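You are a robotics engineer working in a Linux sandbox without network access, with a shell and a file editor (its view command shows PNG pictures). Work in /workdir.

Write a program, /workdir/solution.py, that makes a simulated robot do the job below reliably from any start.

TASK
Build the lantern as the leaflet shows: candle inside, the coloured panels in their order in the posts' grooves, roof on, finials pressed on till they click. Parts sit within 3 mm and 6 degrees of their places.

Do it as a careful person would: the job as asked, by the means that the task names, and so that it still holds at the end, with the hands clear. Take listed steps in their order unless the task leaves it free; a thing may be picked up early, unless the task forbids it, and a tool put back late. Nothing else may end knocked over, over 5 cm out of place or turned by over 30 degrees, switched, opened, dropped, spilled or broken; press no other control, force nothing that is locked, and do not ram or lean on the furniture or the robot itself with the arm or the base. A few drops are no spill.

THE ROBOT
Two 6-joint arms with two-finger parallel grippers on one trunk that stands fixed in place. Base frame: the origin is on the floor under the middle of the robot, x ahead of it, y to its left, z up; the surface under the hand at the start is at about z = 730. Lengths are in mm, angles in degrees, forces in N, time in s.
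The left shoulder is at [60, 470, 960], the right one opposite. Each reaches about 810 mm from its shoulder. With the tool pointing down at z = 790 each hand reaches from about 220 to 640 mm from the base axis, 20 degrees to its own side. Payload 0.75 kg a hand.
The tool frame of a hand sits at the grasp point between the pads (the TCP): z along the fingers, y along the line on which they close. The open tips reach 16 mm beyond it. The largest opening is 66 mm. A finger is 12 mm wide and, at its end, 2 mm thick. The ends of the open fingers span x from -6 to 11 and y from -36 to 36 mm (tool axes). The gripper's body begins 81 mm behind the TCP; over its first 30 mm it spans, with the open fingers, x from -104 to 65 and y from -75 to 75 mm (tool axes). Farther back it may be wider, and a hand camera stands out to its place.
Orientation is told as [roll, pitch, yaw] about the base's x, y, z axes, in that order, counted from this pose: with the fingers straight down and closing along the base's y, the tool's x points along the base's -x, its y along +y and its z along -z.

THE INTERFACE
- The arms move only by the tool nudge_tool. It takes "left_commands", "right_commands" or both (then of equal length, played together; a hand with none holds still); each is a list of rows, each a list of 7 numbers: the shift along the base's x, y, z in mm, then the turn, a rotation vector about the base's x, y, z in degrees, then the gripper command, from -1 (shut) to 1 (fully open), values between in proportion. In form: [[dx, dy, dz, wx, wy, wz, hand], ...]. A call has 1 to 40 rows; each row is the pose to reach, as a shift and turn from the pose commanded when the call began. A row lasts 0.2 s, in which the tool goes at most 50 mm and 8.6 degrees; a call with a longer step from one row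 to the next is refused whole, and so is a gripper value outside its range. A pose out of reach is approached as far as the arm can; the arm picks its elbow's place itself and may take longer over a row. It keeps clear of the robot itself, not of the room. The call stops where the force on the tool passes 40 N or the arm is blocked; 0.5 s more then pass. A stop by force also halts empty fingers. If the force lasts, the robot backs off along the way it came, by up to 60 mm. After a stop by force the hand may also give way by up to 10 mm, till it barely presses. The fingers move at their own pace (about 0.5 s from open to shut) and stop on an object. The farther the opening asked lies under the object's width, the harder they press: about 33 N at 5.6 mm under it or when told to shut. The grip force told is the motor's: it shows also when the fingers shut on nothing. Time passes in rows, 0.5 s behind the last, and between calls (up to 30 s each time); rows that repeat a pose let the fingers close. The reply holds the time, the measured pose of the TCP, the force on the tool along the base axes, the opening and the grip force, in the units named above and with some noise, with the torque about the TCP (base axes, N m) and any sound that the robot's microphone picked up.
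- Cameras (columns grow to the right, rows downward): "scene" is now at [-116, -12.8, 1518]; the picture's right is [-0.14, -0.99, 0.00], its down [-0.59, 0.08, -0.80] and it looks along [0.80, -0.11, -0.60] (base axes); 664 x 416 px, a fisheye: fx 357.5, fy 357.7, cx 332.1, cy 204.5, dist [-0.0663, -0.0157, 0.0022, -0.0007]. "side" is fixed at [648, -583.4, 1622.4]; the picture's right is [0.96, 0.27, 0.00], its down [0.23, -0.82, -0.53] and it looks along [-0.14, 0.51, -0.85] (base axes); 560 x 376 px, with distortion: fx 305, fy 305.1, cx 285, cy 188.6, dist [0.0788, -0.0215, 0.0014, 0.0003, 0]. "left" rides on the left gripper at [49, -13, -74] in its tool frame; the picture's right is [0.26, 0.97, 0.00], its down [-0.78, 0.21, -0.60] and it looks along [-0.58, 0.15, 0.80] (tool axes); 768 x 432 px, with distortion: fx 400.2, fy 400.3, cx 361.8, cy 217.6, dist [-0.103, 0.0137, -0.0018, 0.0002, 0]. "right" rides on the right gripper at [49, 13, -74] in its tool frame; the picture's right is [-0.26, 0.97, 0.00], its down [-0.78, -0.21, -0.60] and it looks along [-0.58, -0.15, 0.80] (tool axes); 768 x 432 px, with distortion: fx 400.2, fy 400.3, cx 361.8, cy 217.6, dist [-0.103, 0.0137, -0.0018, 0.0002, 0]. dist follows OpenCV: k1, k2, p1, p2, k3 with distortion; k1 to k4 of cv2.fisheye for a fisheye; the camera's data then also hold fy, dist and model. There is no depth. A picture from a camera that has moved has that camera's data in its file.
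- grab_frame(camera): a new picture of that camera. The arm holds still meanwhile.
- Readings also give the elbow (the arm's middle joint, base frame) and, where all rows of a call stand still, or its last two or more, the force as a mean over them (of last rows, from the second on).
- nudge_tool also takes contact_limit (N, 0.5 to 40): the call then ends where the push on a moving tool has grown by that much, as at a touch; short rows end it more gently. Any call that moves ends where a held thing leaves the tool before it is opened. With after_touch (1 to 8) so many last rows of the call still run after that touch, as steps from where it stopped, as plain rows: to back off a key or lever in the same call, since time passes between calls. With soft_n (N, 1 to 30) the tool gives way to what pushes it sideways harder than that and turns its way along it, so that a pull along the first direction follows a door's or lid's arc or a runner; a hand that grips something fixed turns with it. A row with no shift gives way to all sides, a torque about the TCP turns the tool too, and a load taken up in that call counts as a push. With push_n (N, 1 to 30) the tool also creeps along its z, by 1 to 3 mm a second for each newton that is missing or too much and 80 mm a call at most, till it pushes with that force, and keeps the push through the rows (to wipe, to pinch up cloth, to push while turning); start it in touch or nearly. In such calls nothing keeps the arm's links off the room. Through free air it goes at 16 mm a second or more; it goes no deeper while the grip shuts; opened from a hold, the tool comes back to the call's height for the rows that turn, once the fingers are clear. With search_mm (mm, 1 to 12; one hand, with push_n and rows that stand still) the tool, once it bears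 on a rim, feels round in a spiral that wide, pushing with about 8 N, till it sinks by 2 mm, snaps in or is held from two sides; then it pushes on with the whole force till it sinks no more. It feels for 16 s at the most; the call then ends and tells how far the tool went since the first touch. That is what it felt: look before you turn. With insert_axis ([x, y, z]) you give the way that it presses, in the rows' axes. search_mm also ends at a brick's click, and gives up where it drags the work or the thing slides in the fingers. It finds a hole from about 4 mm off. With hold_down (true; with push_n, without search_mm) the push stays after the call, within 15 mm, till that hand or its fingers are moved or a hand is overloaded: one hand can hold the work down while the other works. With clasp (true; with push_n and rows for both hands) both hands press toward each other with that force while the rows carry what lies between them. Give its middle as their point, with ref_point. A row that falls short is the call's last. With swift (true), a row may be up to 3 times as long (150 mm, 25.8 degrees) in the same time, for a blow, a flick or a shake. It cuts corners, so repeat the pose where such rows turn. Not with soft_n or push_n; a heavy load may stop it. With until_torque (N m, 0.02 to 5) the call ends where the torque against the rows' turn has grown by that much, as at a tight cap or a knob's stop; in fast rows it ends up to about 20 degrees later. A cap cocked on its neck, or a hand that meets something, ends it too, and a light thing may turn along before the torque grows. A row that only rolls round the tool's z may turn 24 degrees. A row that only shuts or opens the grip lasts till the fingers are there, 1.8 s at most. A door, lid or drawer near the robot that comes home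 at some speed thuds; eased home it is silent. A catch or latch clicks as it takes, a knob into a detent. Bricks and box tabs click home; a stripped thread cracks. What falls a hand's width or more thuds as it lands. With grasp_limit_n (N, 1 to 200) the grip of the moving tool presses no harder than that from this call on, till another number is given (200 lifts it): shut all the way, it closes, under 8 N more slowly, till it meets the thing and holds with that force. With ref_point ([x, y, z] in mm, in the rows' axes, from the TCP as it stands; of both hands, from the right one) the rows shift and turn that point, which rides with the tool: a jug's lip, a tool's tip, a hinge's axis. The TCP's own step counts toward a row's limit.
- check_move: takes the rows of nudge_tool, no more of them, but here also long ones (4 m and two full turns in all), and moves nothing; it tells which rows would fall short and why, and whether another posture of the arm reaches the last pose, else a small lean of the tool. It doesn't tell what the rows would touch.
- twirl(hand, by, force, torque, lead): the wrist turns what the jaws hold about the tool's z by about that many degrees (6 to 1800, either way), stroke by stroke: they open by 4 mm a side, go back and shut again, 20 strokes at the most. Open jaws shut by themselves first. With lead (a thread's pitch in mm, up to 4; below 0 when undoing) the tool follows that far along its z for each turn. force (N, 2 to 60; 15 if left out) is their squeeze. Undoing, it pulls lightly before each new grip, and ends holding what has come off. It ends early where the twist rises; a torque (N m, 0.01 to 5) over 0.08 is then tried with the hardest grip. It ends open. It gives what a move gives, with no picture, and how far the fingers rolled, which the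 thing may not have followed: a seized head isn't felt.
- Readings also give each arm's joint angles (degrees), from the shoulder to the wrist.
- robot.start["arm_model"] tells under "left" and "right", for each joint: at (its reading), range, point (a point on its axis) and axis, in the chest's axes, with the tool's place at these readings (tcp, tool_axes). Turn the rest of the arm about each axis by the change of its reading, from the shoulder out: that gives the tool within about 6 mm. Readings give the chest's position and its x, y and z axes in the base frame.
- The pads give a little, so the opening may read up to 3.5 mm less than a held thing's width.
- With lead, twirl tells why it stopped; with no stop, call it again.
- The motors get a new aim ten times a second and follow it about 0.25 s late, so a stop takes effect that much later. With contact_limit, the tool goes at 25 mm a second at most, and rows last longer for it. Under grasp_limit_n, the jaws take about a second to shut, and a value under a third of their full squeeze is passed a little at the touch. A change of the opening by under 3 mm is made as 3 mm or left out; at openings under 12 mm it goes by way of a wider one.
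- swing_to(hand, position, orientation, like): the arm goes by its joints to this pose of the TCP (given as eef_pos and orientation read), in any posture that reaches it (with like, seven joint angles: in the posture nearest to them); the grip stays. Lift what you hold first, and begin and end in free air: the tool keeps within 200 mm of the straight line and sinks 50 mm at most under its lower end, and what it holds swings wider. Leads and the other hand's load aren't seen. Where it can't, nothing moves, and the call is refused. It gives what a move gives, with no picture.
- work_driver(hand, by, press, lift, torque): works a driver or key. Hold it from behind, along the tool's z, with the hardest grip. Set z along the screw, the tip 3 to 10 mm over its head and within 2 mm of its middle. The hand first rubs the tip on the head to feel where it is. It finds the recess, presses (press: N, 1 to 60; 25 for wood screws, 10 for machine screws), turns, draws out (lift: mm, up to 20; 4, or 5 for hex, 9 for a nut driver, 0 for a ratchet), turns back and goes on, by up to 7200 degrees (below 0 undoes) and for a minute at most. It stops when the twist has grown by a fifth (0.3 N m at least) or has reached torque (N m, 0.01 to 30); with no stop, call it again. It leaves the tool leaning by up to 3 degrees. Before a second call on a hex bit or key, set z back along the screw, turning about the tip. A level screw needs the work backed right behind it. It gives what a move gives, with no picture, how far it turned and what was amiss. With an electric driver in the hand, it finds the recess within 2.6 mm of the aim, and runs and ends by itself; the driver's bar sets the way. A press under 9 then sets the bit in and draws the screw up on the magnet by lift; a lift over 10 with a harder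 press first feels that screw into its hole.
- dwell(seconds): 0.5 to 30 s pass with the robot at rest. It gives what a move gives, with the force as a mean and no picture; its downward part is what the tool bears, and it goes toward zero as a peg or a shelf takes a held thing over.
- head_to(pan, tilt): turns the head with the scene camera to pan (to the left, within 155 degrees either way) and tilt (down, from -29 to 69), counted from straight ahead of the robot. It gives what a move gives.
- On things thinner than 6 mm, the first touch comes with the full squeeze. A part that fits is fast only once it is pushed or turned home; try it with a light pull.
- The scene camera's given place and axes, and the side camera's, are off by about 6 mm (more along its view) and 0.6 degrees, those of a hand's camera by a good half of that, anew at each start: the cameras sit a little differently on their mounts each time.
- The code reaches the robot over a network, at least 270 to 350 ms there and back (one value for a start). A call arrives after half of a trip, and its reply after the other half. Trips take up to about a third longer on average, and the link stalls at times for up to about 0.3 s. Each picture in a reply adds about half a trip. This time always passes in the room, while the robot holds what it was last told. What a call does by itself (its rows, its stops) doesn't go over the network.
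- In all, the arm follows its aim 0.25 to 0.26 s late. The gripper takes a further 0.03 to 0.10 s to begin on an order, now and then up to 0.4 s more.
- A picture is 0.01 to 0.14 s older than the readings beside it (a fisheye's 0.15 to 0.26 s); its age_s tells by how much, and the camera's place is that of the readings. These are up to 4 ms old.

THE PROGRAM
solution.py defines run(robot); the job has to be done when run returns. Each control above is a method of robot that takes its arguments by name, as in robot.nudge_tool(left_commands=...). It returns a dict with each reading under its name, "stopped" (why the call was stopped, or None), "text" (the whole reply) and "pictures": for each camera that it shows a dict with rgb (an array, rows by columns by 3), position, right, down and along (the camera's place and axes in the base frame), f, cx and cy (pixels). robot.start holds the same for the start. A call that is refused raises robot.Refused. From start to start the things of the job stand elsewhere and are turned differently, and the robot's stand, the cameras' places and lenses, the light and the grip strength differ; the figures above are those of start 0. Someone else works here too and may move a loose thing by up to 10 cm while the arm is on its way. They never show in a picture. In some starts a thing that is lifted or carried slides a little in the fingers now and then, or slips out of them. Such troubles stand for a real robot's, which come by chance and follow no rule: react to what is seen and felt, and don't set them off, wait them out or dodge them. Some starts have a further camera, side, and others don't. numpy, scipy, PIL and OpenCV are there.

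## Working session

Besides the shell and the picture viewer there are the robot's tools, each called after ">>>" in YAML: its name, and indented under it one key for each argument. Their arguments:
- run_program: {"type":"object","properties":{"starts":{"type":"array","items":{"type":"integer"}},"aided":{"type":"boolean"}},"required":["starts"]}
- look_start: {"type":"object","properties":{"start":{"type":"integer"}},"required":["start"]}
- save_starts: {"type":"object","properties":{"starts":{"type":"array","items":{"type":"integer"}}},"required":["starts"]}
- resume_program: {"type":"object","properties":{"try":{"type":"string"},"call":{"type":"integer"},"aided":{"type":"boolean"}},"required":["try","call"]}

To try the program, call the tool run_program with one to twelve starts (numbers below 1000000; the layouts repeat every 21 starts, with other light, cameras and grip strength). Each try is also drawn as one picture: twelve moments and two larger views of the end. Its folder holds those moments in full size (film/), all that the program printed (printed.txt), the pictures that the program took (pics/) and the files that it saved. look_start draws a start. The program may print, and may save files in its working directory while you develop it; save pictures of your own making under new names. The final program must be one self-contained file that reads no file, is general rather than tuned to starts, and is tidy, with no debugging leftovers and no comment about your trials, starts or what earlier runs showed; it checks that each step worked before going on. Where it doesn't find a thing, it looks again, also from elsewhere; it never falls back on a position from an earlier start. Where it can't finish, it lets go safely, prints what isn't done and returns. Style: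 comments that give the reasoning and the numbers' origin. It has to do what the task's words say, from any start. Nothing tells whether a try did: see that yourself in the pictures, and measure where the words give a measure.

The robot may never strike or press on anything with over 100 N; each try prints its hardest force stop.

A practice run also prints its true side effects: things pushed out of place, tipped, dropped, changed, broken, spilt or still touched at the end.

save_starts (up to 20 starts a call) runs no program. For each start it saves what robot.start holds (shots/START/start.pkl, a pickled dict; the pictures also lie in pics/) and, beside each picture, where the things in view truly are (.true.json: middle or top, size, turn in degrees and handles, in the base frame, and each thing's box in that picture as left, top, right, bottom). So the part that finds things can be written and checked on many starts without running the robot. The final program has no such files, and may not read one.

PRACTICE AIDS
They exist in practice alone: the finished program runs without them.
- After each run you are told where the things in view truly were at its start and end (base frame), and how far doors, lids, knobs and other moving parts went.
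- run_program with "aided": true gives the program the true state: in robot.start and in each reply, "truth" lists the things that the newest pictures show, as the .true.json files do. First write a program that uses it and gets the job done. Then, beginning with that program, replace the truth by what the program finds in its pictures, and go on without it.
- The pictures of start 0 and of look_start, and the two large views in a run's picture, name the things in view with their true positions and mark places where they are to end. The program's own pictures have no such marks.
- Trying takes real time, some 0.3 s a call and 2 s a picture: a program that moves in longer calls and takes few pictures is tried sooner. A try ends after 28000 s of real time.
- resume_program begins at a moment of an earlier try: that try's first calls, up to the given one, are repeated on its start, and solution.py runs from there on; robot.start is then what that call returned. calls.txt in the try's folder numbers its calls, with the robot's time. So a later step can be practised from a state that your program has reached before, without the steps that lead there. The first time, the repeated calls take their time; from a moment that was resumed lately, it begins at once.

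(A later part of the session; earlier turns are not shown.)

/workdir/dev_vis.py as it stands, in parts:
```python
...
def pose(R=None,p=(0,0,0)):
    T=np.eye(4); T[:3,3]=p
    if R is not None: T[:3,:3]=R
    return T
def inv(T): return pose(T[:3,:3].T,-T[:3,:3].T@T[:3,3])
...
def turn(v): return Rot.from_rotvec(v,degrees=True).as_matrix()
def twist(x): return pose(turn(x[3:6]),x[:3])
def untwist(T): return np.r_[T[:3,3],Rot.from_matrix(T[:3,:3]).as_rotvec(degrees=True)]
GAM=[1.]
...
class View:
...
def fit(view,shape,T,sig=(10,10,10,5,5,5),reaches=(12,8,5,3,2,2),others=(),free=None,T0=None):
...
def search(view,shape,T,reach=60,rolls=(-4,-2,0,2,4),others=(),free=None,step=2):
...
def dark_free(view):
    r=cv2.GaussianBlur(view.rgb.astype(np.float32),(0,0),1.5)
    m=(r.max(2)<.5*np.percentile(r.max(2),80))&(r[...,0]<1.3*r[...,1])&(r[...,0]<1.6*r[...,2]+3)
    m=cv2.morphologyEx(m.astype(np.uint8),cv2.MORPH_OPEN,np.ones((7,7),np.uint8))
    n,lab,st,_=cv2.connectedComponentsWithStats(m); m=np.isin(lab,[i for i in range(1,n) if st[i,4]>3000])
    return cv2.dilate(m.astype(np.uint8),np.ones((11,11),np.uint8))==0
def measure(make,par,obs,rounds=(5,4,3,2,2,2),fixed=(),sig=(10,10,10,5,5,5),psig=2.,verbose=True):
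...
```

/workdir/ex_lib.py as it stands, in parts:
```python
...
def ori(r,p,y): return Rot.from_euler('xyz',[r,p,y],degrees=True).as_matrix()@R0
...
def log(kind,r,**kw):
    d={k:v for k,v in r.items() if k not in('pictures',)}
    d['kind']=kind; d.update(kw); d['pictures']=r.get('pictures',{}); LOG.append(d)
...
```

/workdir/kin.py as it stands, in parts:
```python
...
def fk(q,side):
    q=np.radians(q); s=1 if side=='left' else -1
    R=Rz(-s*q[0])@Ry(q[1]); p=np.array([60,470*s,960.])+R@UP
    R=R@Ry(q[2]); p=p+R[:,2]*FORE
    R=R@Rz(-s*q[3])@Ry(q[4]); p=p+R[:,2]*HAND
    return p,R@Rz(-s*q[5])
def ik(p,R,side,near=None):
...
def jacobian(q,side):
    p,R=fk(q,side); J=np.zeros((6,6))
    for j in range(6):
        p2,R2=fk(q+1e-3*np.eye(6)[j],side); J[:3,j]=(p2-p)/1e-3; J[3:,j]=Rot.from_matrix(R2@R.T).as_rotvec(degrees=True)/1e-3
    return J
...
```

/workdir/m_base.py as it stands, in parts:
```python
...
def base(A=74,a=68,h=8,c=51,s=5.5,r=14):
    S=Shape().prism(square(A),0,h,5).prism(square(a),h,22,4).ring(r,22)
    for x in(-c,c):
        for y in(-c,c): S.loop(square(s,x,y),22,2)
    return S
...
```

```bash
cd /workdir
cat > m_err3.py <<'E'
from tl import *
from dev_vis import *
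from kin import *
from m_base import base
import dev_vis,sys
np.set_printoptions(suppress=True,linewidth=200,precision=2)
dev_vis.GAM[0]=2.2
par={'A': 74.0, 'a': 68, 'h': 8.5, 'c': 50.8, 's': 5.4, 'r': 14}
sh=base(**par); out=[]; obs=[]
for s in [20,7]:
    L=pickle.load(open(f'runs/006_start{s}/log.pkl','rb')); E={}
    for l in [l for l in L if l['kind']=='pic' and l['side']!='scene' and l['right_opening']>60]:
        t=[t for t in l['truth'] if t['name']=='lantern base']
        if not t: continue
        t=t[0]; B=pose(turn([0,0,(t['yaw']+45)%90-45]),(*t['centre'][:2],730))
        side=l['side']; v=View(l['pictures'][side]); free=dark_free(v); tcp=np.array(l[side+'_eef_pos']); O=pose(None,tcp)
        C=O@E.get(side,np.eye(4))@inv(O)@v.T
        sc,T=search(v,sh,inv(C)@B,70,rolls=(-6,-3,0,3,6),free=free); T,q,H=fit(v,sh,T,free=free,reaches=(16,12,8,5,3,2,2),sig=(20,20,20,10,10,10))
        C=B@inv(T); e=inv(O)@C@inv(v.T)@O
        if q>.75: E[side]=e; out.append(dict(s=s,side=side,l={k:x for k,x in l.items() if k!='pictures'},Cr=v.T,C=C,T=T,H=H,q=q,B=B)); obs.append([v,T,free])
        else: print('bad',s,side,q)
pickle.dump(out,open('err.pkl','wb'))
for g in(1.,2.2):
    dev_vis.GAM[0]=g
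    for lo,hi in((0,200),(200,400)):
        o=[[View(v.pic),T,f] for v,T,f in obs if lo<np.linalg.norm(T[:3,3])<hi][::2]; print(g,lo,len(o),end=' '); measure(base,par,o,rounds=(2,2,2),fixed=['A'])
E
python3 m_err3.py
cat > m_err4.py <<'E'
from tl import *
from dev_vis import *
from kin import *
from scipy.optimize import least_squares
np.set_printoptions(suppress=True,linewidth=200,precision=2)
D0=pickle.load(open('err.pkl','rb'))
for s in (20,7):
  for side in ('right','left'):
    D=[d for d in D0 if d['s']==s and d['side']==side]
    for d in D:
        l=d['l']; p=np.array(l[side+'_eef_pos']); R=ori(*l[side+'_orientation']); d['q']=ik(p,R,side); d['M']=inv(pose(R,p))@d['Cr']; d['Jz']=jacobian(d['q'],side)[2]/10
    def model(x,use,d):
        p2,R2=fk(d['q']+x[:6]*use[0]+use[4]*x[18:24]*d['Jz'],side)
        return pose(turn(x[6:9]*use[1])@R2,p2+x[9:12]*use[2])@d['M']@twist(x[12:18]*use[3])
    for use in ([0,1,1,1,0],[1,0,0,1,0],[1,0,0,1,1],[1,1,1,1,1]):
        def res(x):
            o=[]
            for d in D:
                O=pose(None,d['l'][side+'_eef_pos']); o.append(untwist(inv(O)@d['C']@inv(model(x,use,d))@O))
            return np.array(o)
        f=lambda x:np.r_[(res(x)*[1,1,1,3,3,3]).ravel()*2,x/np.r_[[3]*6,[4]*3,[8]*3,3,3,3,.4,.4,.4,[1]*6]]
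        r=least_squares(f,np.zeros(24)); print(s,side,len(D),use,'rms',res(r.x).std(0))
        if use[4]: print('      ',r.x[:6],r.x[6:9],r.x[9:12],r.x[12:18],r.x[18:])
    if side=='right': print('local',res(r.x)[:10].std(0))
E
python3 m_err4.py
```

```text
bad 20 right 0.7310924369747899
bad 20 right 0.7484276729559748
bad 20 right 0.657074340527578
bad 20 right 0.7358490566037735
bad 20 right 0.7340823970037453
bad 20 left 0.4185022026431718
bad 20 left 0.672544080604534
bad 20 left 0.6997084548104956
bad 20 left 0.657074340527578
bad 7 right 0.709832134292566
bad 7 right 0.7368421052631579
bad 7 left 0.7014563106796117
bad 7 left 0.7026378896882494
bad 7 left 0.722972972972973
1.0 0 10 {'A': 74.0, 'a': 67.34, 'h': 7.75, 'c': 50.4, 's': 5.41, 'r': 13.84} med res 0.12
1.0 200 21 {'A': 74.0, 'a': 67.41, 'h': 8.14, 'c': 50.41, 's': 5.37, 'r': 13.83} med res 0.14
2.2 0 10 {'A': 74.0, 'a': 67.2, 'h': 7.66, 'c': 50.25, 's': 5.63, 'r': 13.98} med res 0.1
2.2 200 21 {'A': 74.0, 'a': 67.09, 'h': 7.6, 'c': 50.15, 's': 5.64, 'r': 13.96} med res 0.14
20 right 19 [0, 1, 1, 1, 0] rms [2.07 2.51 2.13 0.86 0.63 0.85]
20 right 19 [1, 0, 0, 1, 0] rms [0.56 1.   0.71 0.22 0.15 0.16]
20 right 19 [1, 0, 0, 1, 1] rms [0.46 0.89 0.3  0.19 0.14 0.17]
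       [ 1.76  1.26 -0.56 -5.47  0.48 -2.17] [-0.  0.  0.] [0. 0. 0.] [ 3.11  1.68 -2.27 -0.04  0.14 -0.01] [-0.    0.69  0.94 -2.11 -1.41  0.  ]
20 right 19 [1, 1, 1, 1, 1] rms [0.37 0.34 0.35 0.1  0.1  0.14]
       [ 1.85  0.36  0.48 -5.96  0.33 -2.15] [ 0.42  0.5  -0.27] [2.07 3.83 0.64] [ 2.1   0.28 -2.05 -0.31  0.11 -0.01] [ 0.    0.32  1.11 -0.61 -1.24  0.  ]
local [0.21 0.19 0.2  0.05 0.04 0.05]
20 left 10 [0, 1, 1, 1, 0] rms [2.98 1.29 1.64 0.41 0.33 0.5 ]
20 left 10 [1, 0, 0, 1, 0] rms [0.75 0.85 0.79 0.27 0.24 0.11]
20 left 10 [1, 0, 0, 1, 1] rms [0.75 0.75 0.67 0.22 0.21 0.1 ]
       [-0.69 -2.9   1.98  3.94 -1.94  4.16] [ 0.  0. -0.] [ 0. -0. -0.] [-0.4  -2.7  -3.84  0.06  0.03 -0.04] [ 0.   -1.23  0.16 -1.04  1.06  0.  ]
20 left 10 [1, 1, 1, 1, 1] rms [0.32 0.39 0.51 0.17 0.21 0.1 ]
       [-1.6  -3.31  1.23  3.94 -1.49  3.52] [ 0.83  0.48 -0.24] [-10.03   0.04 -11.82] [ 0.36  0.17 -6.4   0.1  -0.02 -0.1 ] [ 0.   -1.36  0.83  0.34  0.51  0.  ]
7 right 22 [0, 1, 1, 1, 0] rms [0.58 0.67 0.79 0.17 0.26 0.12]
7 right 22 [1, 0, 0, 1, 0] rms [0.55 0.68 0.42 0.24 0.23 0.14]
7 right 22 [1, 0, 0, 1, 1] rms [0.51 0.67 0.46 0.22 0.24 0.14]
       [-0.39 -0.8   0.72  0.23  0.55 -1.59] [ 0. -0.  0.] [0. 0. 0.] [-3.53 -1.83  0.21 -0.15  0.47  0.31] [ 0.   -0.16  0.3  -0.67  0.75  0.  ]
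7 right 22 [1, 1, 1, 1, 1] rms [0.42 0.37 0.4  0.16 0.22 0.13]
       [-0.04 -1.18  0.48  0.11  0.44 -0.46] [-0.13  0.29  0.84] [ 2.52 -1.81 -1.94] [-3.12 -1.83 -0.31 -0.32  0.25  0.23] [-0.   -0.34 -0.35  0.23 -0.11  0.  ]
local [0.2  0.13 0.16 0.03 0.03 0.04]
7 left 11 [0, 1, 1, 1, 0] rms [1.58 1.48 1.46 0.4  0.48 0.47]
7 left 11 [1, 0, 0, 1, 0] rms [0.65 0.83 0.91 0.28 0.22 0.09]
7 left 11 [1, 0, 0, 1, 1] rms [0.63 0.74 0.77 0.31 0.23 0.09]
       [-1.14  0.77 -1.14  0.71  2.71 -1.4 ] [-0.  0. -0.] [ 0.  0. -0.] [ 4.14  1.58 -5.24 -0.21  0.21  0.16] [-0.    0.49 -1.36  0.34 -0.19  0.  ]
7 left 11 [1, 1, 1, 1, 1] rms [0.36 0.39 0.67 0.24 0.22 0.1 ]
       [-1.49 -2.14  0.81  1.14  2.37 -0.8 ] [ 1.02  0.05 -1.16] [-0.64 -2.95 -7.36] [ 4.66  1.13 -4.43 -0.27  0.18  0.06] [ 0.   -1.    0.28  0.22 -0.12  0.  ]
```

```bash
cd /workdir && ls -la && wc -l *.py
```

```text
total 13028
drwxr-xr-x  7 agent agent     4096 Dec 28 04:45 .
drwxr-xr-x 22 root  root      4096 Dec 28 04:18 ..
-rw-r--r--  1 agent agent    11553 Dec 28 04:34 dev_vis.py
-rw-r--r--  1 agent agent   275808 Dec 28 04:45 err.pkl
-rw-r--r--  1 agent agent     1865 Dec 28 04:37 ex_arm.py
-rw-r--r--  1 agent agent     1872 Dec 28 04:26 ex_lib.py
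-rw-r--r--  1 agent agent      943 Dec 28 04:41 ex_main.py
-rw-r--r--  1 agent agent     2289 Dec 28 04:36 kin.py
-rw-r--r--  1 agent agent 12948514 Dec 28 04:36 left.pkl
-rw-r--r--  1 agent agent     1510 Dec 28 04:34 m_base.py
-rw-r--r--  1 agent agent     1067 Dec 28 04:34 m_err.py
-rw-r--r--  1 agent agent     1305 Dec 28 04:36 m_err2.py
-rw-r--r--  1 agent agent     1451 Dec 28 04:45 m_err3.py
-rw-r--r--  1 agent agent     1271 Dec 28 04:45 m_err4.py
-rw-r--r--  1 agent agent     2264 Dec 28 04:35 m_parts.py
drwxr-xr-x  2 agent agent     4096 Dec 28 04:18 pics
drwxr-xr-x 14 agent agent     4096 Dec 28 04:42 runs
drwxr-xr-x 42 agent agent     4096 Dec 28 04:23 shots
-rw-r--r--  1 agent agent    18495 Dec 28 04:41 solution.py
drwxr-xr-x  3 agent agent     4096 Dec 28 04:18 start0
-rw-r--r--  1 agent agent     2309 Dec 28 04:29 tl.py
drwxr-xr-x  2 agent agent     4096 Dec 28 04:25 v
  177 dev_vis.py
   32 ex_arm.py
   32 ex_lib.py
   17 ex_main.py
   42 kin.py
   25 m_base.py
   19 m_err.py
   25 m_err2.py
   26 m_err3.py
   24 m_err4.py
   32 m_parts.py
  299 solution.py
   39 tl.py
  789 total
```

```bash
cd /workdir && cat ex_lib.py kin.py dev_vis.py ex_arm.py tl.py
```

```text
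import numpy as np, cv2, json, pickle, time
from scipy.spatial.transform import Rotation as Rot
R0=np.diag([-1.,1,-1])
def ori(r,p,y): return Rot.from_euler('xyz',[r,p,y],degrees=True).as_matrix()@R0
def rpy(R): return Rot.from_matrix(R@R0).as_euler('xyz',degrees=True)
LOG=[]
def log(kind,r,**kw):
    d={k:v for k,v in r.items() if k not in('pictures',)}
    d['kind']=kind; d.update(kw); d['pictures']=r.get('pictures',{}); LOG.append(d)
def save(): pickle.dump(LOG,open('log.pkl','wb'))
class H:
    def __init__(s,robot,side):
        s.r=robot; s.side=side; s.last=robot.start; s.g=1.0
        s.p=np.array(robot.start[side+'_eef_pos'],float); s.R=ori(*robot.start[side+'_orientation'])
    def pose(s): return np.array(s.last[s.side+'_eef_pos'],float), ori(*s.last[s.side+'_orientation'])
    def go(s,p=None,R=None,g=None,v=35,hold=0,quiet=False,**kw):
        p=s.p if p is None else np.array(p,float); R=s.R if R is None else R
        if g is not None: s.g=g
        d=p-s.p; w=Rot.from_matrix(R@s.R.T).as_rotvec(degrees=True)
        n=int(max(1,np.ceil(np.linalg.norm(d)/v),np.ceil(np.linalg.norm(w)/7)))
        rows=[[*map(float,d*k/n),*map(float,w*k/n),s.g] for k in range(1,n+1)]
        rows+=[rows[-1]]*hold
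        s.last=s.r.nudge_tool(**{s.side+'_commands':rows},**kw)
        s.p=p; s.R=R
        log('go',s.last,side=s.side,p=p,R=R)
        P,Q=s.pose()
        if not quiet: print(s.side,'t',s.last['time'],'cmd',p.round(1),rpy(R).round(1),'err',(P-p).round(1),Rot.from_matrix(Q@R.T).as_rotvec(degrees=True).round(1),'F',s.last[s.side+'_contact_force'],'op',s.last[s.side+'_opening'],s.last['stopped'])
        return s.last
    def dwell(s,t):
        s.last=s.r.dwell(seconds=t); log('dwell',s.last,side=s.side,p=s.p,R=s.R)
    def pic(s,cam=None):
        r=s.r.grab_frame(camera=cam or s.side); log('pic',{**s.last,**r},side=s.side); return r
import numpy as np,pickle
from scipy.spatial.transform import Rotation as Rot
from ex_lib import ori,rpy
def Ry(t): c,s=np.cos(t),np.sin(t); return np.array([[c,0,s],[0,1,0],[-s,0,c]])
def Rz(t): c,s=np.cos(t),np.sin(t); return np.array([[c,-s,0],[s,c,0],[0,0,1]])
UP=np.array([59.55,0,300.]); FORE=300.; HAND=200.
def fk(q,side):
    q=np.radians(q); s=1 if side=='left' else -1
    R=Rz(-s*q[0])@Ry(q[1]); p=np.array([60,470*s,960.])+R@UP
    R=R@Ry(q[2]); p=p+R[:,2]*FORE
    R=R@Rz(-s*q[3])@Ry(q[4]); p=p+R[:,2]*HAND
    return p,R@Rz(-s*q[5])
def ik(p,R,side,near=None):
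    s=1 if side=='left' else -1
    w=p-R[:,2]*HAND-[60,470*s,960.]
    a=np.arctan2(w[1],w[0]); r=np.hypot(w[0],w[1]); d=np.linalg.norm(w); u=np.linalg.norm(UP); e=np.arctan2(UP[0],UP[2])
    c=(d*d-u*u-FORE**2)/(2*u*FORE)
    if abs(c)>1: return None
    b=np.arccos(c); q2=b+e
    q1=np.arctan2(r,w[2])-np.arctan2(FORE*np.sin(b),u+FORE*c)-e
    M=(Rz(a)@Ry(q1+q2)).T@R
    q4=np.arccos(np.clip(M[2,2],-1,1)); A=np.arctan2(M[1,2],M[0,2]); B=np.arctan2(M[2,1],-M[2,0])
    return np.degrees([-s*a,q1,q2,-s*A,q4,-s*B])
if False:
    np.set_printoptions(suppress=True,linewidth=200,precision=2)
    import matplotlib; matplotlib.use('Agg'); import matplotlib.pyplot as plt
    fig,ax=plt.subplots(6,1,figsize=(14,12))
    for s in [21,42,20,1,7,14]:
        L=[l for l in pickle.load(open(f'runs/004_start{s}/log.pkl','rb')) if l['kind'] in('go','dwell') and l['side']=='right']
        E=np.array([ik(np.array(l['right_eef_pos']),ori(*l['right_orientation']),'right')-ik(l['p'],l['R'],'right') for l in L[1:68]])
        for j in range(6): ax[j].plot(E[:,j],'.-',label=str(s)); ax[j].grid(True)
    C=np.array([ik(l['p'],l['R'],'right') for l in L[1:68]])
    for j in range(6): ax[j].plot((C[:,j]-C[0,j])/5,'k--')
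    ax[0].legend(); plt.tight_layout(); plt.savefig('v/a.png',dpi=80)
def jacobian(q,side):
    p,R=fk(q,side); J=np.zeros((6,6))
    for j in range(6):
        p2,R2=fk(q+1e-3*np.eye(6)[j],side); J[:3,j]=(p2-p)/1e-3; J[3:,j]=Rot.from_matrix(R2@R.T).as_rotvec(degrees=True)/1e-3
    return J
def torque(l,side):
    q=ik(np.array(l[side+'_eef_pos']),ori(*l[side+'_orientation']),side); J=jacobian(q,side)
    return q,J[:3].T@l[side+'_contact_force']*1e-3*180/np.pi+J[3:].T@l[side+'_wrist_torque']
import numpy as np, cv2
from scipy.spatial.transform import Rotation as Rot
def pose(R=None,p=(0,0,0)):
    T=np.eye(4); T[:3,3]=p
    if R is not None: T[:3,:3]=R
    return T
def inv(T): return pose(T[:3,:3].T,-T[:3,:3].T@T[:3,3])
def apply(T,X): return np.asarray(X,float)@T[:3,:3].T+T[:3,3]
def turn(v): return Rot.from_rotvec(v,degrees=True).as_matrix()
def twist(x): return pose(turn(x[3:6]),x[:3])
def untwist(T): return np.r_[T[:3,3],Rot.from_matrix(T[:3,:3]).as_rotvec(degrees=True)]
GAM=[1.]
MIX=np.array([[1/3,1/3,1/3],[2,-2,0],[0,1.5,-1.5]],np.float32)
class View:
    def __init__(s,pic):
        s.rgb=pic['rgb']; s.pic=pic
        s.K=np.array([[pic['f'],0,pic['cx']],[0,pic.get('fy',pic['f']),pic['cy']],[0,0,1.]]); s.dist=np.array(pic['dist'],float); s.fish=pic['model']=='fisheye'
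        s.T=pose(Rot.from_matrix(np.stack([pic['right'],pic['down'],pic['along']],1)).as_matrix(),pic['position'])
        L=np.log(cv2.GaussianBlur(s.rgb.astype(np.float32),(0,0),.7)+12)
        s.F=np.stack([L.mean(2),2*(L[...,0]-L[...,1]),1.5*(L[...,1]-L[...,2])],2)
        s.I=255*(cv2.GaussianBlur(s.rgb.astype(np.float32),(0,0),.5)/255)**GAM[0]
    def px(s,X):
        z=np.maximum(X[...,2],1e-3); x=X[...,0]/z; y=X[...,1]/z; r2=x*x+y*y; k=s.dist
        if s.fish:
            r=np.sqrt(r2)+1e-9; t=np.arctan(r); t2=t*t; g=t*(1+t2*(k[0]+t2*(k[1]+t2*(k[2]+t2*k[3]))))/r; u,v=x*g,y*g
        else:
            q=np.minimum(r2,2.5); g=1+q*(k[0]+q*(k[1]+q*k[4])); u=x*g+2*k[2]*x*y+k[3]*(q+2*x*x); v=y*g+k[2]*(q+2*y*y)+2*k[3]*x*y
        return np.stack([s.K[0,0]*u+s.K[0,2],s.K[1,1]*v+s.K[1,2]],-1)
    def rays(s,uv):
        uv=np.asarray(uv,float).reshape(-1,1,2)
        n=cv2.fisheye.undistortPoints(uv,s.K,s.dist) if s.fish else cv2.undistortPointsIter(uv,s.K,s.dist,None,None,(3,30,1e-6))
        return np.c_[n[:,0],np.ones(len(n))]
def crop(rgb,box,k,gamma=.7,grid=20):
    x0,y0,x1,y1=box
    im=(255*(rgb[y0:y1,x0:x1]/255.)**gamma).astype(np.uint8); im=cv2.resize(im,None,fx=k,fy=k,interpolation=cv2.INTER_CUBIC)
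    if grid:
        for x in range(-(-x0//grid)*grid,x1,grid): X=int((x-x0+.5)*k); cv2.line(im,(X,0),(X,6),(0,255,255)); cv2.putText(im,str(x),(X-10,17),0,.33,(0,255,255))
        for y in range(-(-y0//grid)*grid,y1,grid): Y=int((y-y0+.5)*k); cv2.line(im,(0,Y),(6,Y),(0,255,255)); cv2.putText(im,str(y),(8,Y+4),0,.33,(0,255,255))
    return im
from scipy.spatial import ConvexHull
def hull(points,shrink=.2):
    E=np.unique(ConvexHull(np.asarray(points,float)).equations.round(6),axis=0)
    return E[:,:3],-E[:,3]-shrink
def hidden(solids,eye,P):
    d=eye-P; out=np.zeros(len(P),bool)
    for A,b in solids:
        den=d@A.T; t=(b-P@A.T)/np.where(np.abs(den)<1e-9,1e-9,den)
        out|=np.where(den<0,t,0).max(1,initial=0)<np.where(den>=0,t,1).min(1,initial=1)
    return out
def rect(x0,x1,y0,y1): return [(x0,y0),(x1,y0),(x1,y1),(x0,y1)]
def square(h,x=0,y=0): return rect(x-h,x+h,y-h,y+h)
class Shape:
    def __init__(s): s.lines=[]; s.rings=[]; s.cones=[]; s.solids=[]
    def line(s,a,b,step=3): s.lines.append((np.array(a,float),np.array(b,float),step)); return s
    def loop(s,poly,z,step=3):
        for a,b in zip(poly,poly[1:]+poly[:1]): s.line((*a,z),(*b,z),step)
        return s
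    def prism(s,poly,z0,z1,step=3,solid=True,foot=True):
        s.loop(poly,z1,step)
        if foot: s.loop(poly,z0,step)
        for a in poly: s.line((*a,z0),(*a,z1),step)
        return s.solid(poly,z0,z1) if solid else s
    def solid(s,poly,z0,z1): s.solids.append(hull([(*a,z) for a in poly for z in(z0,z1)])); return s
    def ring(s,r,z,x=0,y=0,step=2): s.rings.append((np.array([x,y,z],float),r,step)); return s
    def turned(s,prof,x=0,y=0,rings=None,step=2,solid=True):
        a=np.linspace(0,2*np.pi,20,endpoint=False)
        for (r0,z0),(r1,z1) in zip(prof,prof[1:]):
            if abs(z1-z0)<1e-6: continue
            s.cones.append((np.array([x,y,0.]),r0,z0,r1,z1,step))
            if solid: s.solids.append(hull([(x+r*np.cos(t),y+r*np.sin(t),z) for r,z in((r0,z0),(r1,z1)) for t in a],.1))
        for k,(r,z) in enumerate(prof):
            if rings is None or k in rings: s.ring(r,z,x,y,step)
        return s
    def outline(s,eye,counts=None):
        lines=list(s.lines); P=[];D=[];I=[]
        for c,r0,z0,r1,z1,step in s.cones:
            e=eye-c; k=(r1-r0)/(z1-z0); cs=np.clip((r0+k*(e[2]-z0))/max(np.hypot(e[0],e[1]),1e-6),-1,1)
            for sg in(1,-1):
                a=np.arctan2(e[1],e[0])+sg*np.arccos(cs); u=np.array([np.cos(a),np.sin(a),0])
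                lines.append((c+r0*u+[0,0,z0],c+r1*u+[0,0,z1],step if abs(cs)<1 else -step))
        for i,(a,b,step) in enumerate(lines):
            l=np.linalg.norm(b-a); n=counts[i] if counts is not None else max(1,int(l/abs(step))) if step>0 else 0
            P.append(a+np.outer((np.arange(n)+1)/(n+1),b-a)); D.append(np.tile((b-a)/l,(n,1))); I.append(np.full(n,i))
        for j,(c,r,step) in enumerate(s.rings):
            i=len(lines)+j; n=counts[i] if counts is not None else max(8,int(2*np.pi*r/step)); a=np.arange(n)*2*np.pi/n
            P.append(c+r*np.c_[np.cos(a),np.sin(a),0*a]); D.append(np.c_[-np.sin(a),np.cos(a),0*a]); I.append(np.full(n,i))
        return np.concatenate(P),np.concatenate(D),np.concatenate(I)
def normals(view,T,P,D):
    uv=view.px(apply(T,P)); t=view.px(apply(T,P+.1*D))-uv; l=np.linalg.norm(t,axis=1,keepdims=True)+1e-9; t/=l
    return uv,np.c_[-t[:,1],t[:,0]]
def visible(view,shape,T,others=(),free=None):
    eye=inv(T)[:3,3]; P,D,I=shape.outline(eye); X=apply(T,P); uv=view.px(X); h,w=view.rgb.shape[:2]
    ok=(X[:,2]>15)&(uv[:,0]>3)&(uv[:,0]<w-4)&(uv[:,1]>3)&(uv[:,1]<h-4)&~hidden(shape.solids,eye,P)
    for sh,To in others: ok&=~hidden(sh.solids,inv(To)[:3,3],apply(inv(To),X))
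    if free is not None: ok[ok]=free[uv[ok,1].astype(int),uv[ok,0].astype(int)]
    return P,D,I,ok
def profiles(view,uv,n,reach):
    d=np.arange(-reach-1,reach+1.01,.5); t=np.c_[n[:,1],-n[:,0]]; acc=0
    for o in(-2,-1,0,1,2):
        M=(uv[:,None]+d[None,:,None]*n[:,None]+o*t[:,None]).astype(np.float32)
        acc=acc+cv2.remap(view.I,M[...,0],M[...,1],cv2.INTER_LINEAR,borderMode=cv2.BORDER_REPLICATE)/5
    level=acc.mean(1,keepdims=True)*GAM[0]+12
    return d[2:-2],np.linalg.norm(((acc[:,4:]-acc[:,:-4])/level)@MIX.T,axis=2)
def peaks(d,g,sigma,floor=.05):
    top=np.zeros_like(g,bool); top[:,1:-1]=(g[:,1:-1]>=g[:,:-2])&(g[:,1:-1]>g[:,2:])
    k=np.argmax(top*np.minimum(g,.5)*np.exp(-.5*(d/sigma)**2),1).clip(1,len(d)-2); i=np.arange(len(g))
    a,b,c=g[i,k-1],g[i,k],g[i,k+1]
    off=d[k]+.25*(a-c)/np.minimum(a-2*b+c,-1e-6)
    w=top[i,k]*np.clip((b-floor)/.15,0,1)
    return np.where(w>0,off,0),w
def jac(view,T,P,n):
    X=apply(T,P); uv=view.px(X)
    G=np.stack([((view.px(X+.01*T[:3,k])-uv)*n).sum(1)*100 for k in range(3)],1)
    return np.c_[G,np.cross(P,G)*np.pi/180]
def fit(view,shape,T,sig=(10,10,10,5,5,5),reaches=(12,8,5,3,2,2),others=(),free=None,T0=None):
    T0=T if T0 is None else T0; W=np.diag(1/np.square(np.array(sig,float)))
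    for reach in reaches:
        P,D,I,ok=visible(view,shape,T,others,free); P,D=P[ok],D[ok]
        if len(P)<5: return T,0,W
        uv,n=normals(view,T,P,D); off,w=peaks(*profiles(view,uv,n,reach+1),reach*.7); J=jac(view,T,P,n); x=np.zeros(6); e=untwist(inv(T0)@T)
        for c in(reach,reach/2,max(.6,reach/4),max(.6,reach/4)):
            r=off-J@x; ww=w/(1+(r/c)**2)**2*.5; H=J.T@(J*ww[:,None]); x=np.linalg.solve(H+W,J.T@(ww*off)-W@e)
        T=T@twist(x)
    return T,np.mean((w>.3)&(np.abs(off-J@x)<1)),H
def search(view,shape,T,reach=60,rolls=(-4,-2,0,2,4),others=(),free=None,step=2):
    F=cv2.GaussianBlur(view.F,(0,0),1.2); gx=cv2.Sobel(F,cv2.CV_32F,1,0)/4; gy=cv2.Sobel(F,cv2.CV_32F,0,1)/4; maps=[]
    for k in range(8):
        a=k*np.pi/8; g=np.linalg.norm(gx*np.cos(a)+gy*np.sin(a),axis=2)-np.linalg.norm(gy*np.cos(a)-gx*np.sin(a),axis=2); g=np.maximum(g,0); g=g/(g+.1)
        if free is not None: g=np.where(free,g,.15)
        maps.append(np.pad(g,reach,constant_values=.15).astype(np.float32))
    best=(-1,T)
    for roll in rolls:
        Tr=pose(turn(T[:3,3]/np.linalg.norm(T[:3,3])*roll))@T
        P,D,I,ok=visible(view,shape,Tr,others); uv,n=normals(view,Tr,P[ok],D[ok]); b=np.round(np.arctan2(n[:,1],n[:,0])/(np.pi/8)).astype(int)%8; S=0
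        if ok.sum()<5: continue
        for (u,v),k in zip(uv.round().astype(int),b): S=S+maps[k][v:v+2*reach+1:step,u:u+2*reach+1:step]
        S=S/len(uv); j,i=np.unravel_index(S.argmax(),S.shape)
        if S[j,i]>best[0]:
            a,b=view.rays([uv.mean(0),uv.mean(0)+[i*step-reach,j*step-reach]]); a/=np.linalg.norm(a); b/=np.linalg.norm(b)
            best=(S[j,i],pose(turn(np.degrees(np.cross(a,b))))@Tr)
    return best
def draw(view,items,k=2,box=None,others=(),free=None,gamma=.7):
    h,w=view.rgb.shape[:2]; box=box or (0,0,w,h); im=crop(view.rgb,box,k,gamma,0)
    for j,(sh,T) in enumerate(items):
        P,D,I,ok=visible(view,sh,T,others,free)
        for u,v in view.px(apply(T,P[ok])): cv2.circle(im,(int((u-box[0]+.5)*k*16),int((v-box[1]+.5)*k*16)),12,[(0,255,0),(0,255,255),(255,0,255)][j%3],-1,cv2.LINE_AA,4)
    return im
def around(view,sh,T,m=15):
    P,D,I,ok=visible(view,sh,T); uv=view.px(apply(T,P[ok])); h,w=view.rgb.shape[:2]
    return (int(max(0,uv[:,0].min()-m)),int(max(0,uv[:,1].min()-m)),int(min(w,uv[:,0].max()+m)),int(min(h,uv[:,1].max()+m)))
def dark_free(view):
    r=cv2.GaussianBlur(view.rgb.astype(np.float32),(0,0),1.5)
    m=(r.max(2)<.5*np.percentile(r.max(2),80))&(r[...,0]<1.3*r[...,1])&(r[...,0]<1.6*r[...,2]+3)
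    m=cv2.morphologyEx(m.astype(np.uint8),cv2.MORPH_OPEN,np.ones((7,7),np.uint8))
    n,lab,st,_=cv2.connectedComponentsWithStats(m); m=np.isin(lab,[i for i in range(1,n) if st[i,4]>3000])
    return cv2.dilate(m.astype(np.uint8),np.ones((11,11),np.uint8))==0
def measure(make,par,obs,rounds=(5,4,3,2,2,2),fixed=(),sig=(10,10,10,5,5,5),psig=2.,verbose=True):
    "joint fit of shape parameters and the poses; obs: list of [view,T,free]"
    par=dict(par); p0=dict(par); names=[k for k in par if k not in fixed]; W=np.diag(1/np.square(np.array(sig,float))); T0=[o[1] for o in obs]
    for reach in rounds:
        sh=make(**par); shs=[make(**{**par,k:par[k]+.05}) for k in names]; rows=[]
        for o in obs:
            view,T,free=o[:3]; eye=inv(T)[:3,3]; P,D,I,ok=visible(view,sh,T,o[3] if len(o)>3 else (),free); cnt=np.bincount(I,minlength=len(sh.lines)+2*len(sh.cones)+len(sh.rings))
            uv,n=normals(view,T,P[ok],D[ok]); off,w=peaks(*profiles(view,uv,n,reach+1),reach*.7)
            Jp=np.stack([((view.px(apply(T,s2.outline(eye,cnt)[0][ok]))-uv)*n).sum(1)/.05 for s2 in shs],1)
            rows.append((jac(view,T,P[ok],n),Jp,off,w))
        m=len(names); N=m+6*len(obs); x=np.zeros(N)
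        for c in(reach,reach/2,max(.6,reach/4),max(.6,reach/4)):
            H=np.zeros((N,N)); g=np.zeros(N); H[:m,:m]=np.eye(m)/psig**2; g[:m]=[(p0[k]-par[k])/psig**2 for k in names]; res=[]
            for i,(J,Jp,off,w) in enumerate(rows):
                idx=np.r_[0:m,m+6*i:m+6*i+6]; A=np.c_[Jp,J]; r=off-A@x[idx]; ww=w/(1+(r/c)**2)**2; res.append(r[w>.3])
                H[np.ix_(idx,idx)]+=A.T@(A*ww[:,None]); g[idx]+=A.T@(ww*off); H[np.ix_(idx[m:],idx[m:])]+=W; g[idx[m:]]-=W@untwist(inv(T0[i])@obs[i][1])
            x=np.linalg.solve(H,g)
        for k,v in zip(names,x): par[k]+=v
        for i,o in enumerate(obs): o[1]=o[1]@twist(x[m+6*i:m+6*i+6])
    if verbose: print({k:round(float(v),2) for k,v in par.items()},'med res',np.median(np.abs(np.concatenate(res))).round(2))
    return par
PLAY=np.array([.2,1.1,.6,.15,.3,.2])
class Arm:
    def __init__(s,robot,side):
        s.robot=robot; s.side=side; s.reply=robot.start; s.grip=1.; s.cmd=s.read(); s.centre=np.zeros(6); s.play=PLAY.copy()
    def read(s): return pose(ori(*s.reply[s.side+'_orientation']),s.reply[s.side+'_eef_pos'])
    def ik(s,T): return ik(T[:3,3],T[:3,:3],s.side)
    def fk(s,q): p,R=fk(q,s.side); return pose(R,p)
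    def send(s,poses,**kw):
        for k in range(0,len(poses),40):
            part=poses[k:k+40]
            rows=[[*map(float,T[:3,3]-s.cmd[:3,3]),*map(float,untwist(pose(T[:3,:3]@s.cmd[:3,:3].T))[3:]),s.grip] for T in part]
            before=s.read(); s.reply=s.robot.nudge_tool(**{s.side+'_commands':rows},**kw); s.cmd=part[-1]
            log('go',s.reply,side=s.side,cmds=part,before=before)
            if s.reply['stopped']: print('STOP',s.reply['stopped'])
    def move(s,G,v=30,w=6,relax=True,hold=2):
        A=s.read(); d=G[:3,3]-A[:3,3]; r=untwist(pose(G[:3,:3]@A[:3,:3].T))[3:]
        n=int(max(1,np.ceil(np.linalg.norm(d)/v),np.ceil(np.linalg.norm(r)/w)))
        Q=np.array([s.ik(pose(turn(r*k/n)@A[:3,:3],A[:3,3]+d*k/n)) for k in range(n+1)])
        lag=np.zeros(6); out=[]
        for k in range(1,n+1):
            dq=Q[k]-Q[k-1]; lag=np.clip(lag+dq/.03*s.play,-s.play,s.play)
            if k==1: out.append(Q[0]+s.centre+.8*lag)
            out.append(Q[k]+s.centre+lag)
        out+=[out[-1]]*hold
        if relax: out.append(Q[-1]+s.centre)
        s.send([s.fk(q) for q in out])
        err=s.ik(s.read())-Q[-1]; LOG[-1].update(goal=G,Q=Q,lag=lag,centre=s.centre.copy(),err=err)
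        moved=np.abs(s.ik(s.read())-Q[0])>.05
        s.centre-=.6*err*moved
        return untwist(inv(G)@s.read())
    def pic(s):
        r=s.robot.grab_frame(camera=s.side); log('pic',{**s.reply,**r},side=s.side); return View(r['pictures'][s.side])
import json,glob,pickle,numpy as np,cv2
def truth(s):
    out=[]
    for f in sorted(glob.glob(f'shots/{s}/pics/*.true.json')):
        for t in json.load(open(f))['things']:
            if not any(o['name']==t['name'] and o['centre']==t['centre'] for o in out): out.append(t)
    return out
def start(s): return pickle.load(open(f'shots/{s}/start.pkl','rb'))
def sheet(ims,n,fn,scale=1):
    h=max(i.shape[0] for i in ims); w=max(i.shape[1] for i in ims)
    rows=(len(ims)+n-1)//n
    S=np.zeros((rows*h,n*w,3),np.uint8)
    for k,i in enumerate(ims):
        S[k//n*h:k//n*h+i.shape[0],k%n*w:k%n*w+i.shape[1]]=i
    if scale!=1: S=cv2.resize(S,None,fx=scale,fy=scale,interpolation=cv2.INTER_CUBIC if scale>1 else cv2.INTER_AREA)
    cv2.imwrite(fn,S[...,::-1])
COL=[(220,30,30),(30,160,30),(30,30,220),(200,150,0),(180,0,180),(0,170,170),(0,0,0),(120,120,120),(255,120,120),(100,200,255),(120,60,0),(0,90,0)]
def plot(series,w=1200,h=170,title='',dots=True,line=True):
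    "series: list of (x,y) or y"
    S=[(np.arange(len(s)),np.asarray(s,float)) if not isinstance(s,tuple) else (np.asarray(s[0],float),np.asarray(s[1],float)) for s in series]
    X=np.concatenate([s[0] for s in S]); Y=np.concatenate([s[1] for s in S])
    x0,x1,y0,y1=np.nanmin(X),np.nanmax(X),np.nanmin(Y),np.nanmax(Y)
    if y1==y0:y1=y0+1
    im=np.full((h,w,3),255,np.uint8)
    fx=lambda x:50+(x-x0)/(x1-x0)*(w-60); fy=lambda y:h-18-(y-y0)/(y1-y0)*(h-26)
    def ticks(a,b,n):
        st=10**np.floor(np.log10((b-a)/n)); st*=[k for k in(1,2,5,10) if (b-a)/(st*k)<=n][0]
        return np.arange(np.ceil(a/st)*st,b+1e-9,st)
    for t in ticks(y0,y1,7):
        cv2.line(im,(50,int(fy(t))),(w,int(fy(t))),(210,)*3 if abs(t)>1e-9 else (120,)*3); cv2.putText(im,f'{t:.3g}' if abs(t)>1e-9 else '0',(2,int(fy(t))+4),0,.38,(0,0,0))
    for t in ticks(x0,x1,max(4,w//90)):
        cv2.line(im,(int(fx(t)),0),(int(fx(t)),h-16),(225,)*3); cv2.putText(im,f'{t:.4g}',(int(fx(t))-8,h-4),0,.38,(0,0,0))
    for k,(x,y) in enumerate(S):
        P=np.stack([fx(x),fy(y)],1); P=P[np.isfinite(P).all(1)].astype(np.int32)
        if line: cv2.polylines(im,[P],False,COL[k%12],1,cv2.LINE_AA)
        if dots:
            for p in P: cv2.circle(im,tuple(int(v) for v in p),2,COL[k%12],-1)
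    cv2.putText(im,title,(60,14),0,.45,(0,0,0))
    return im
```

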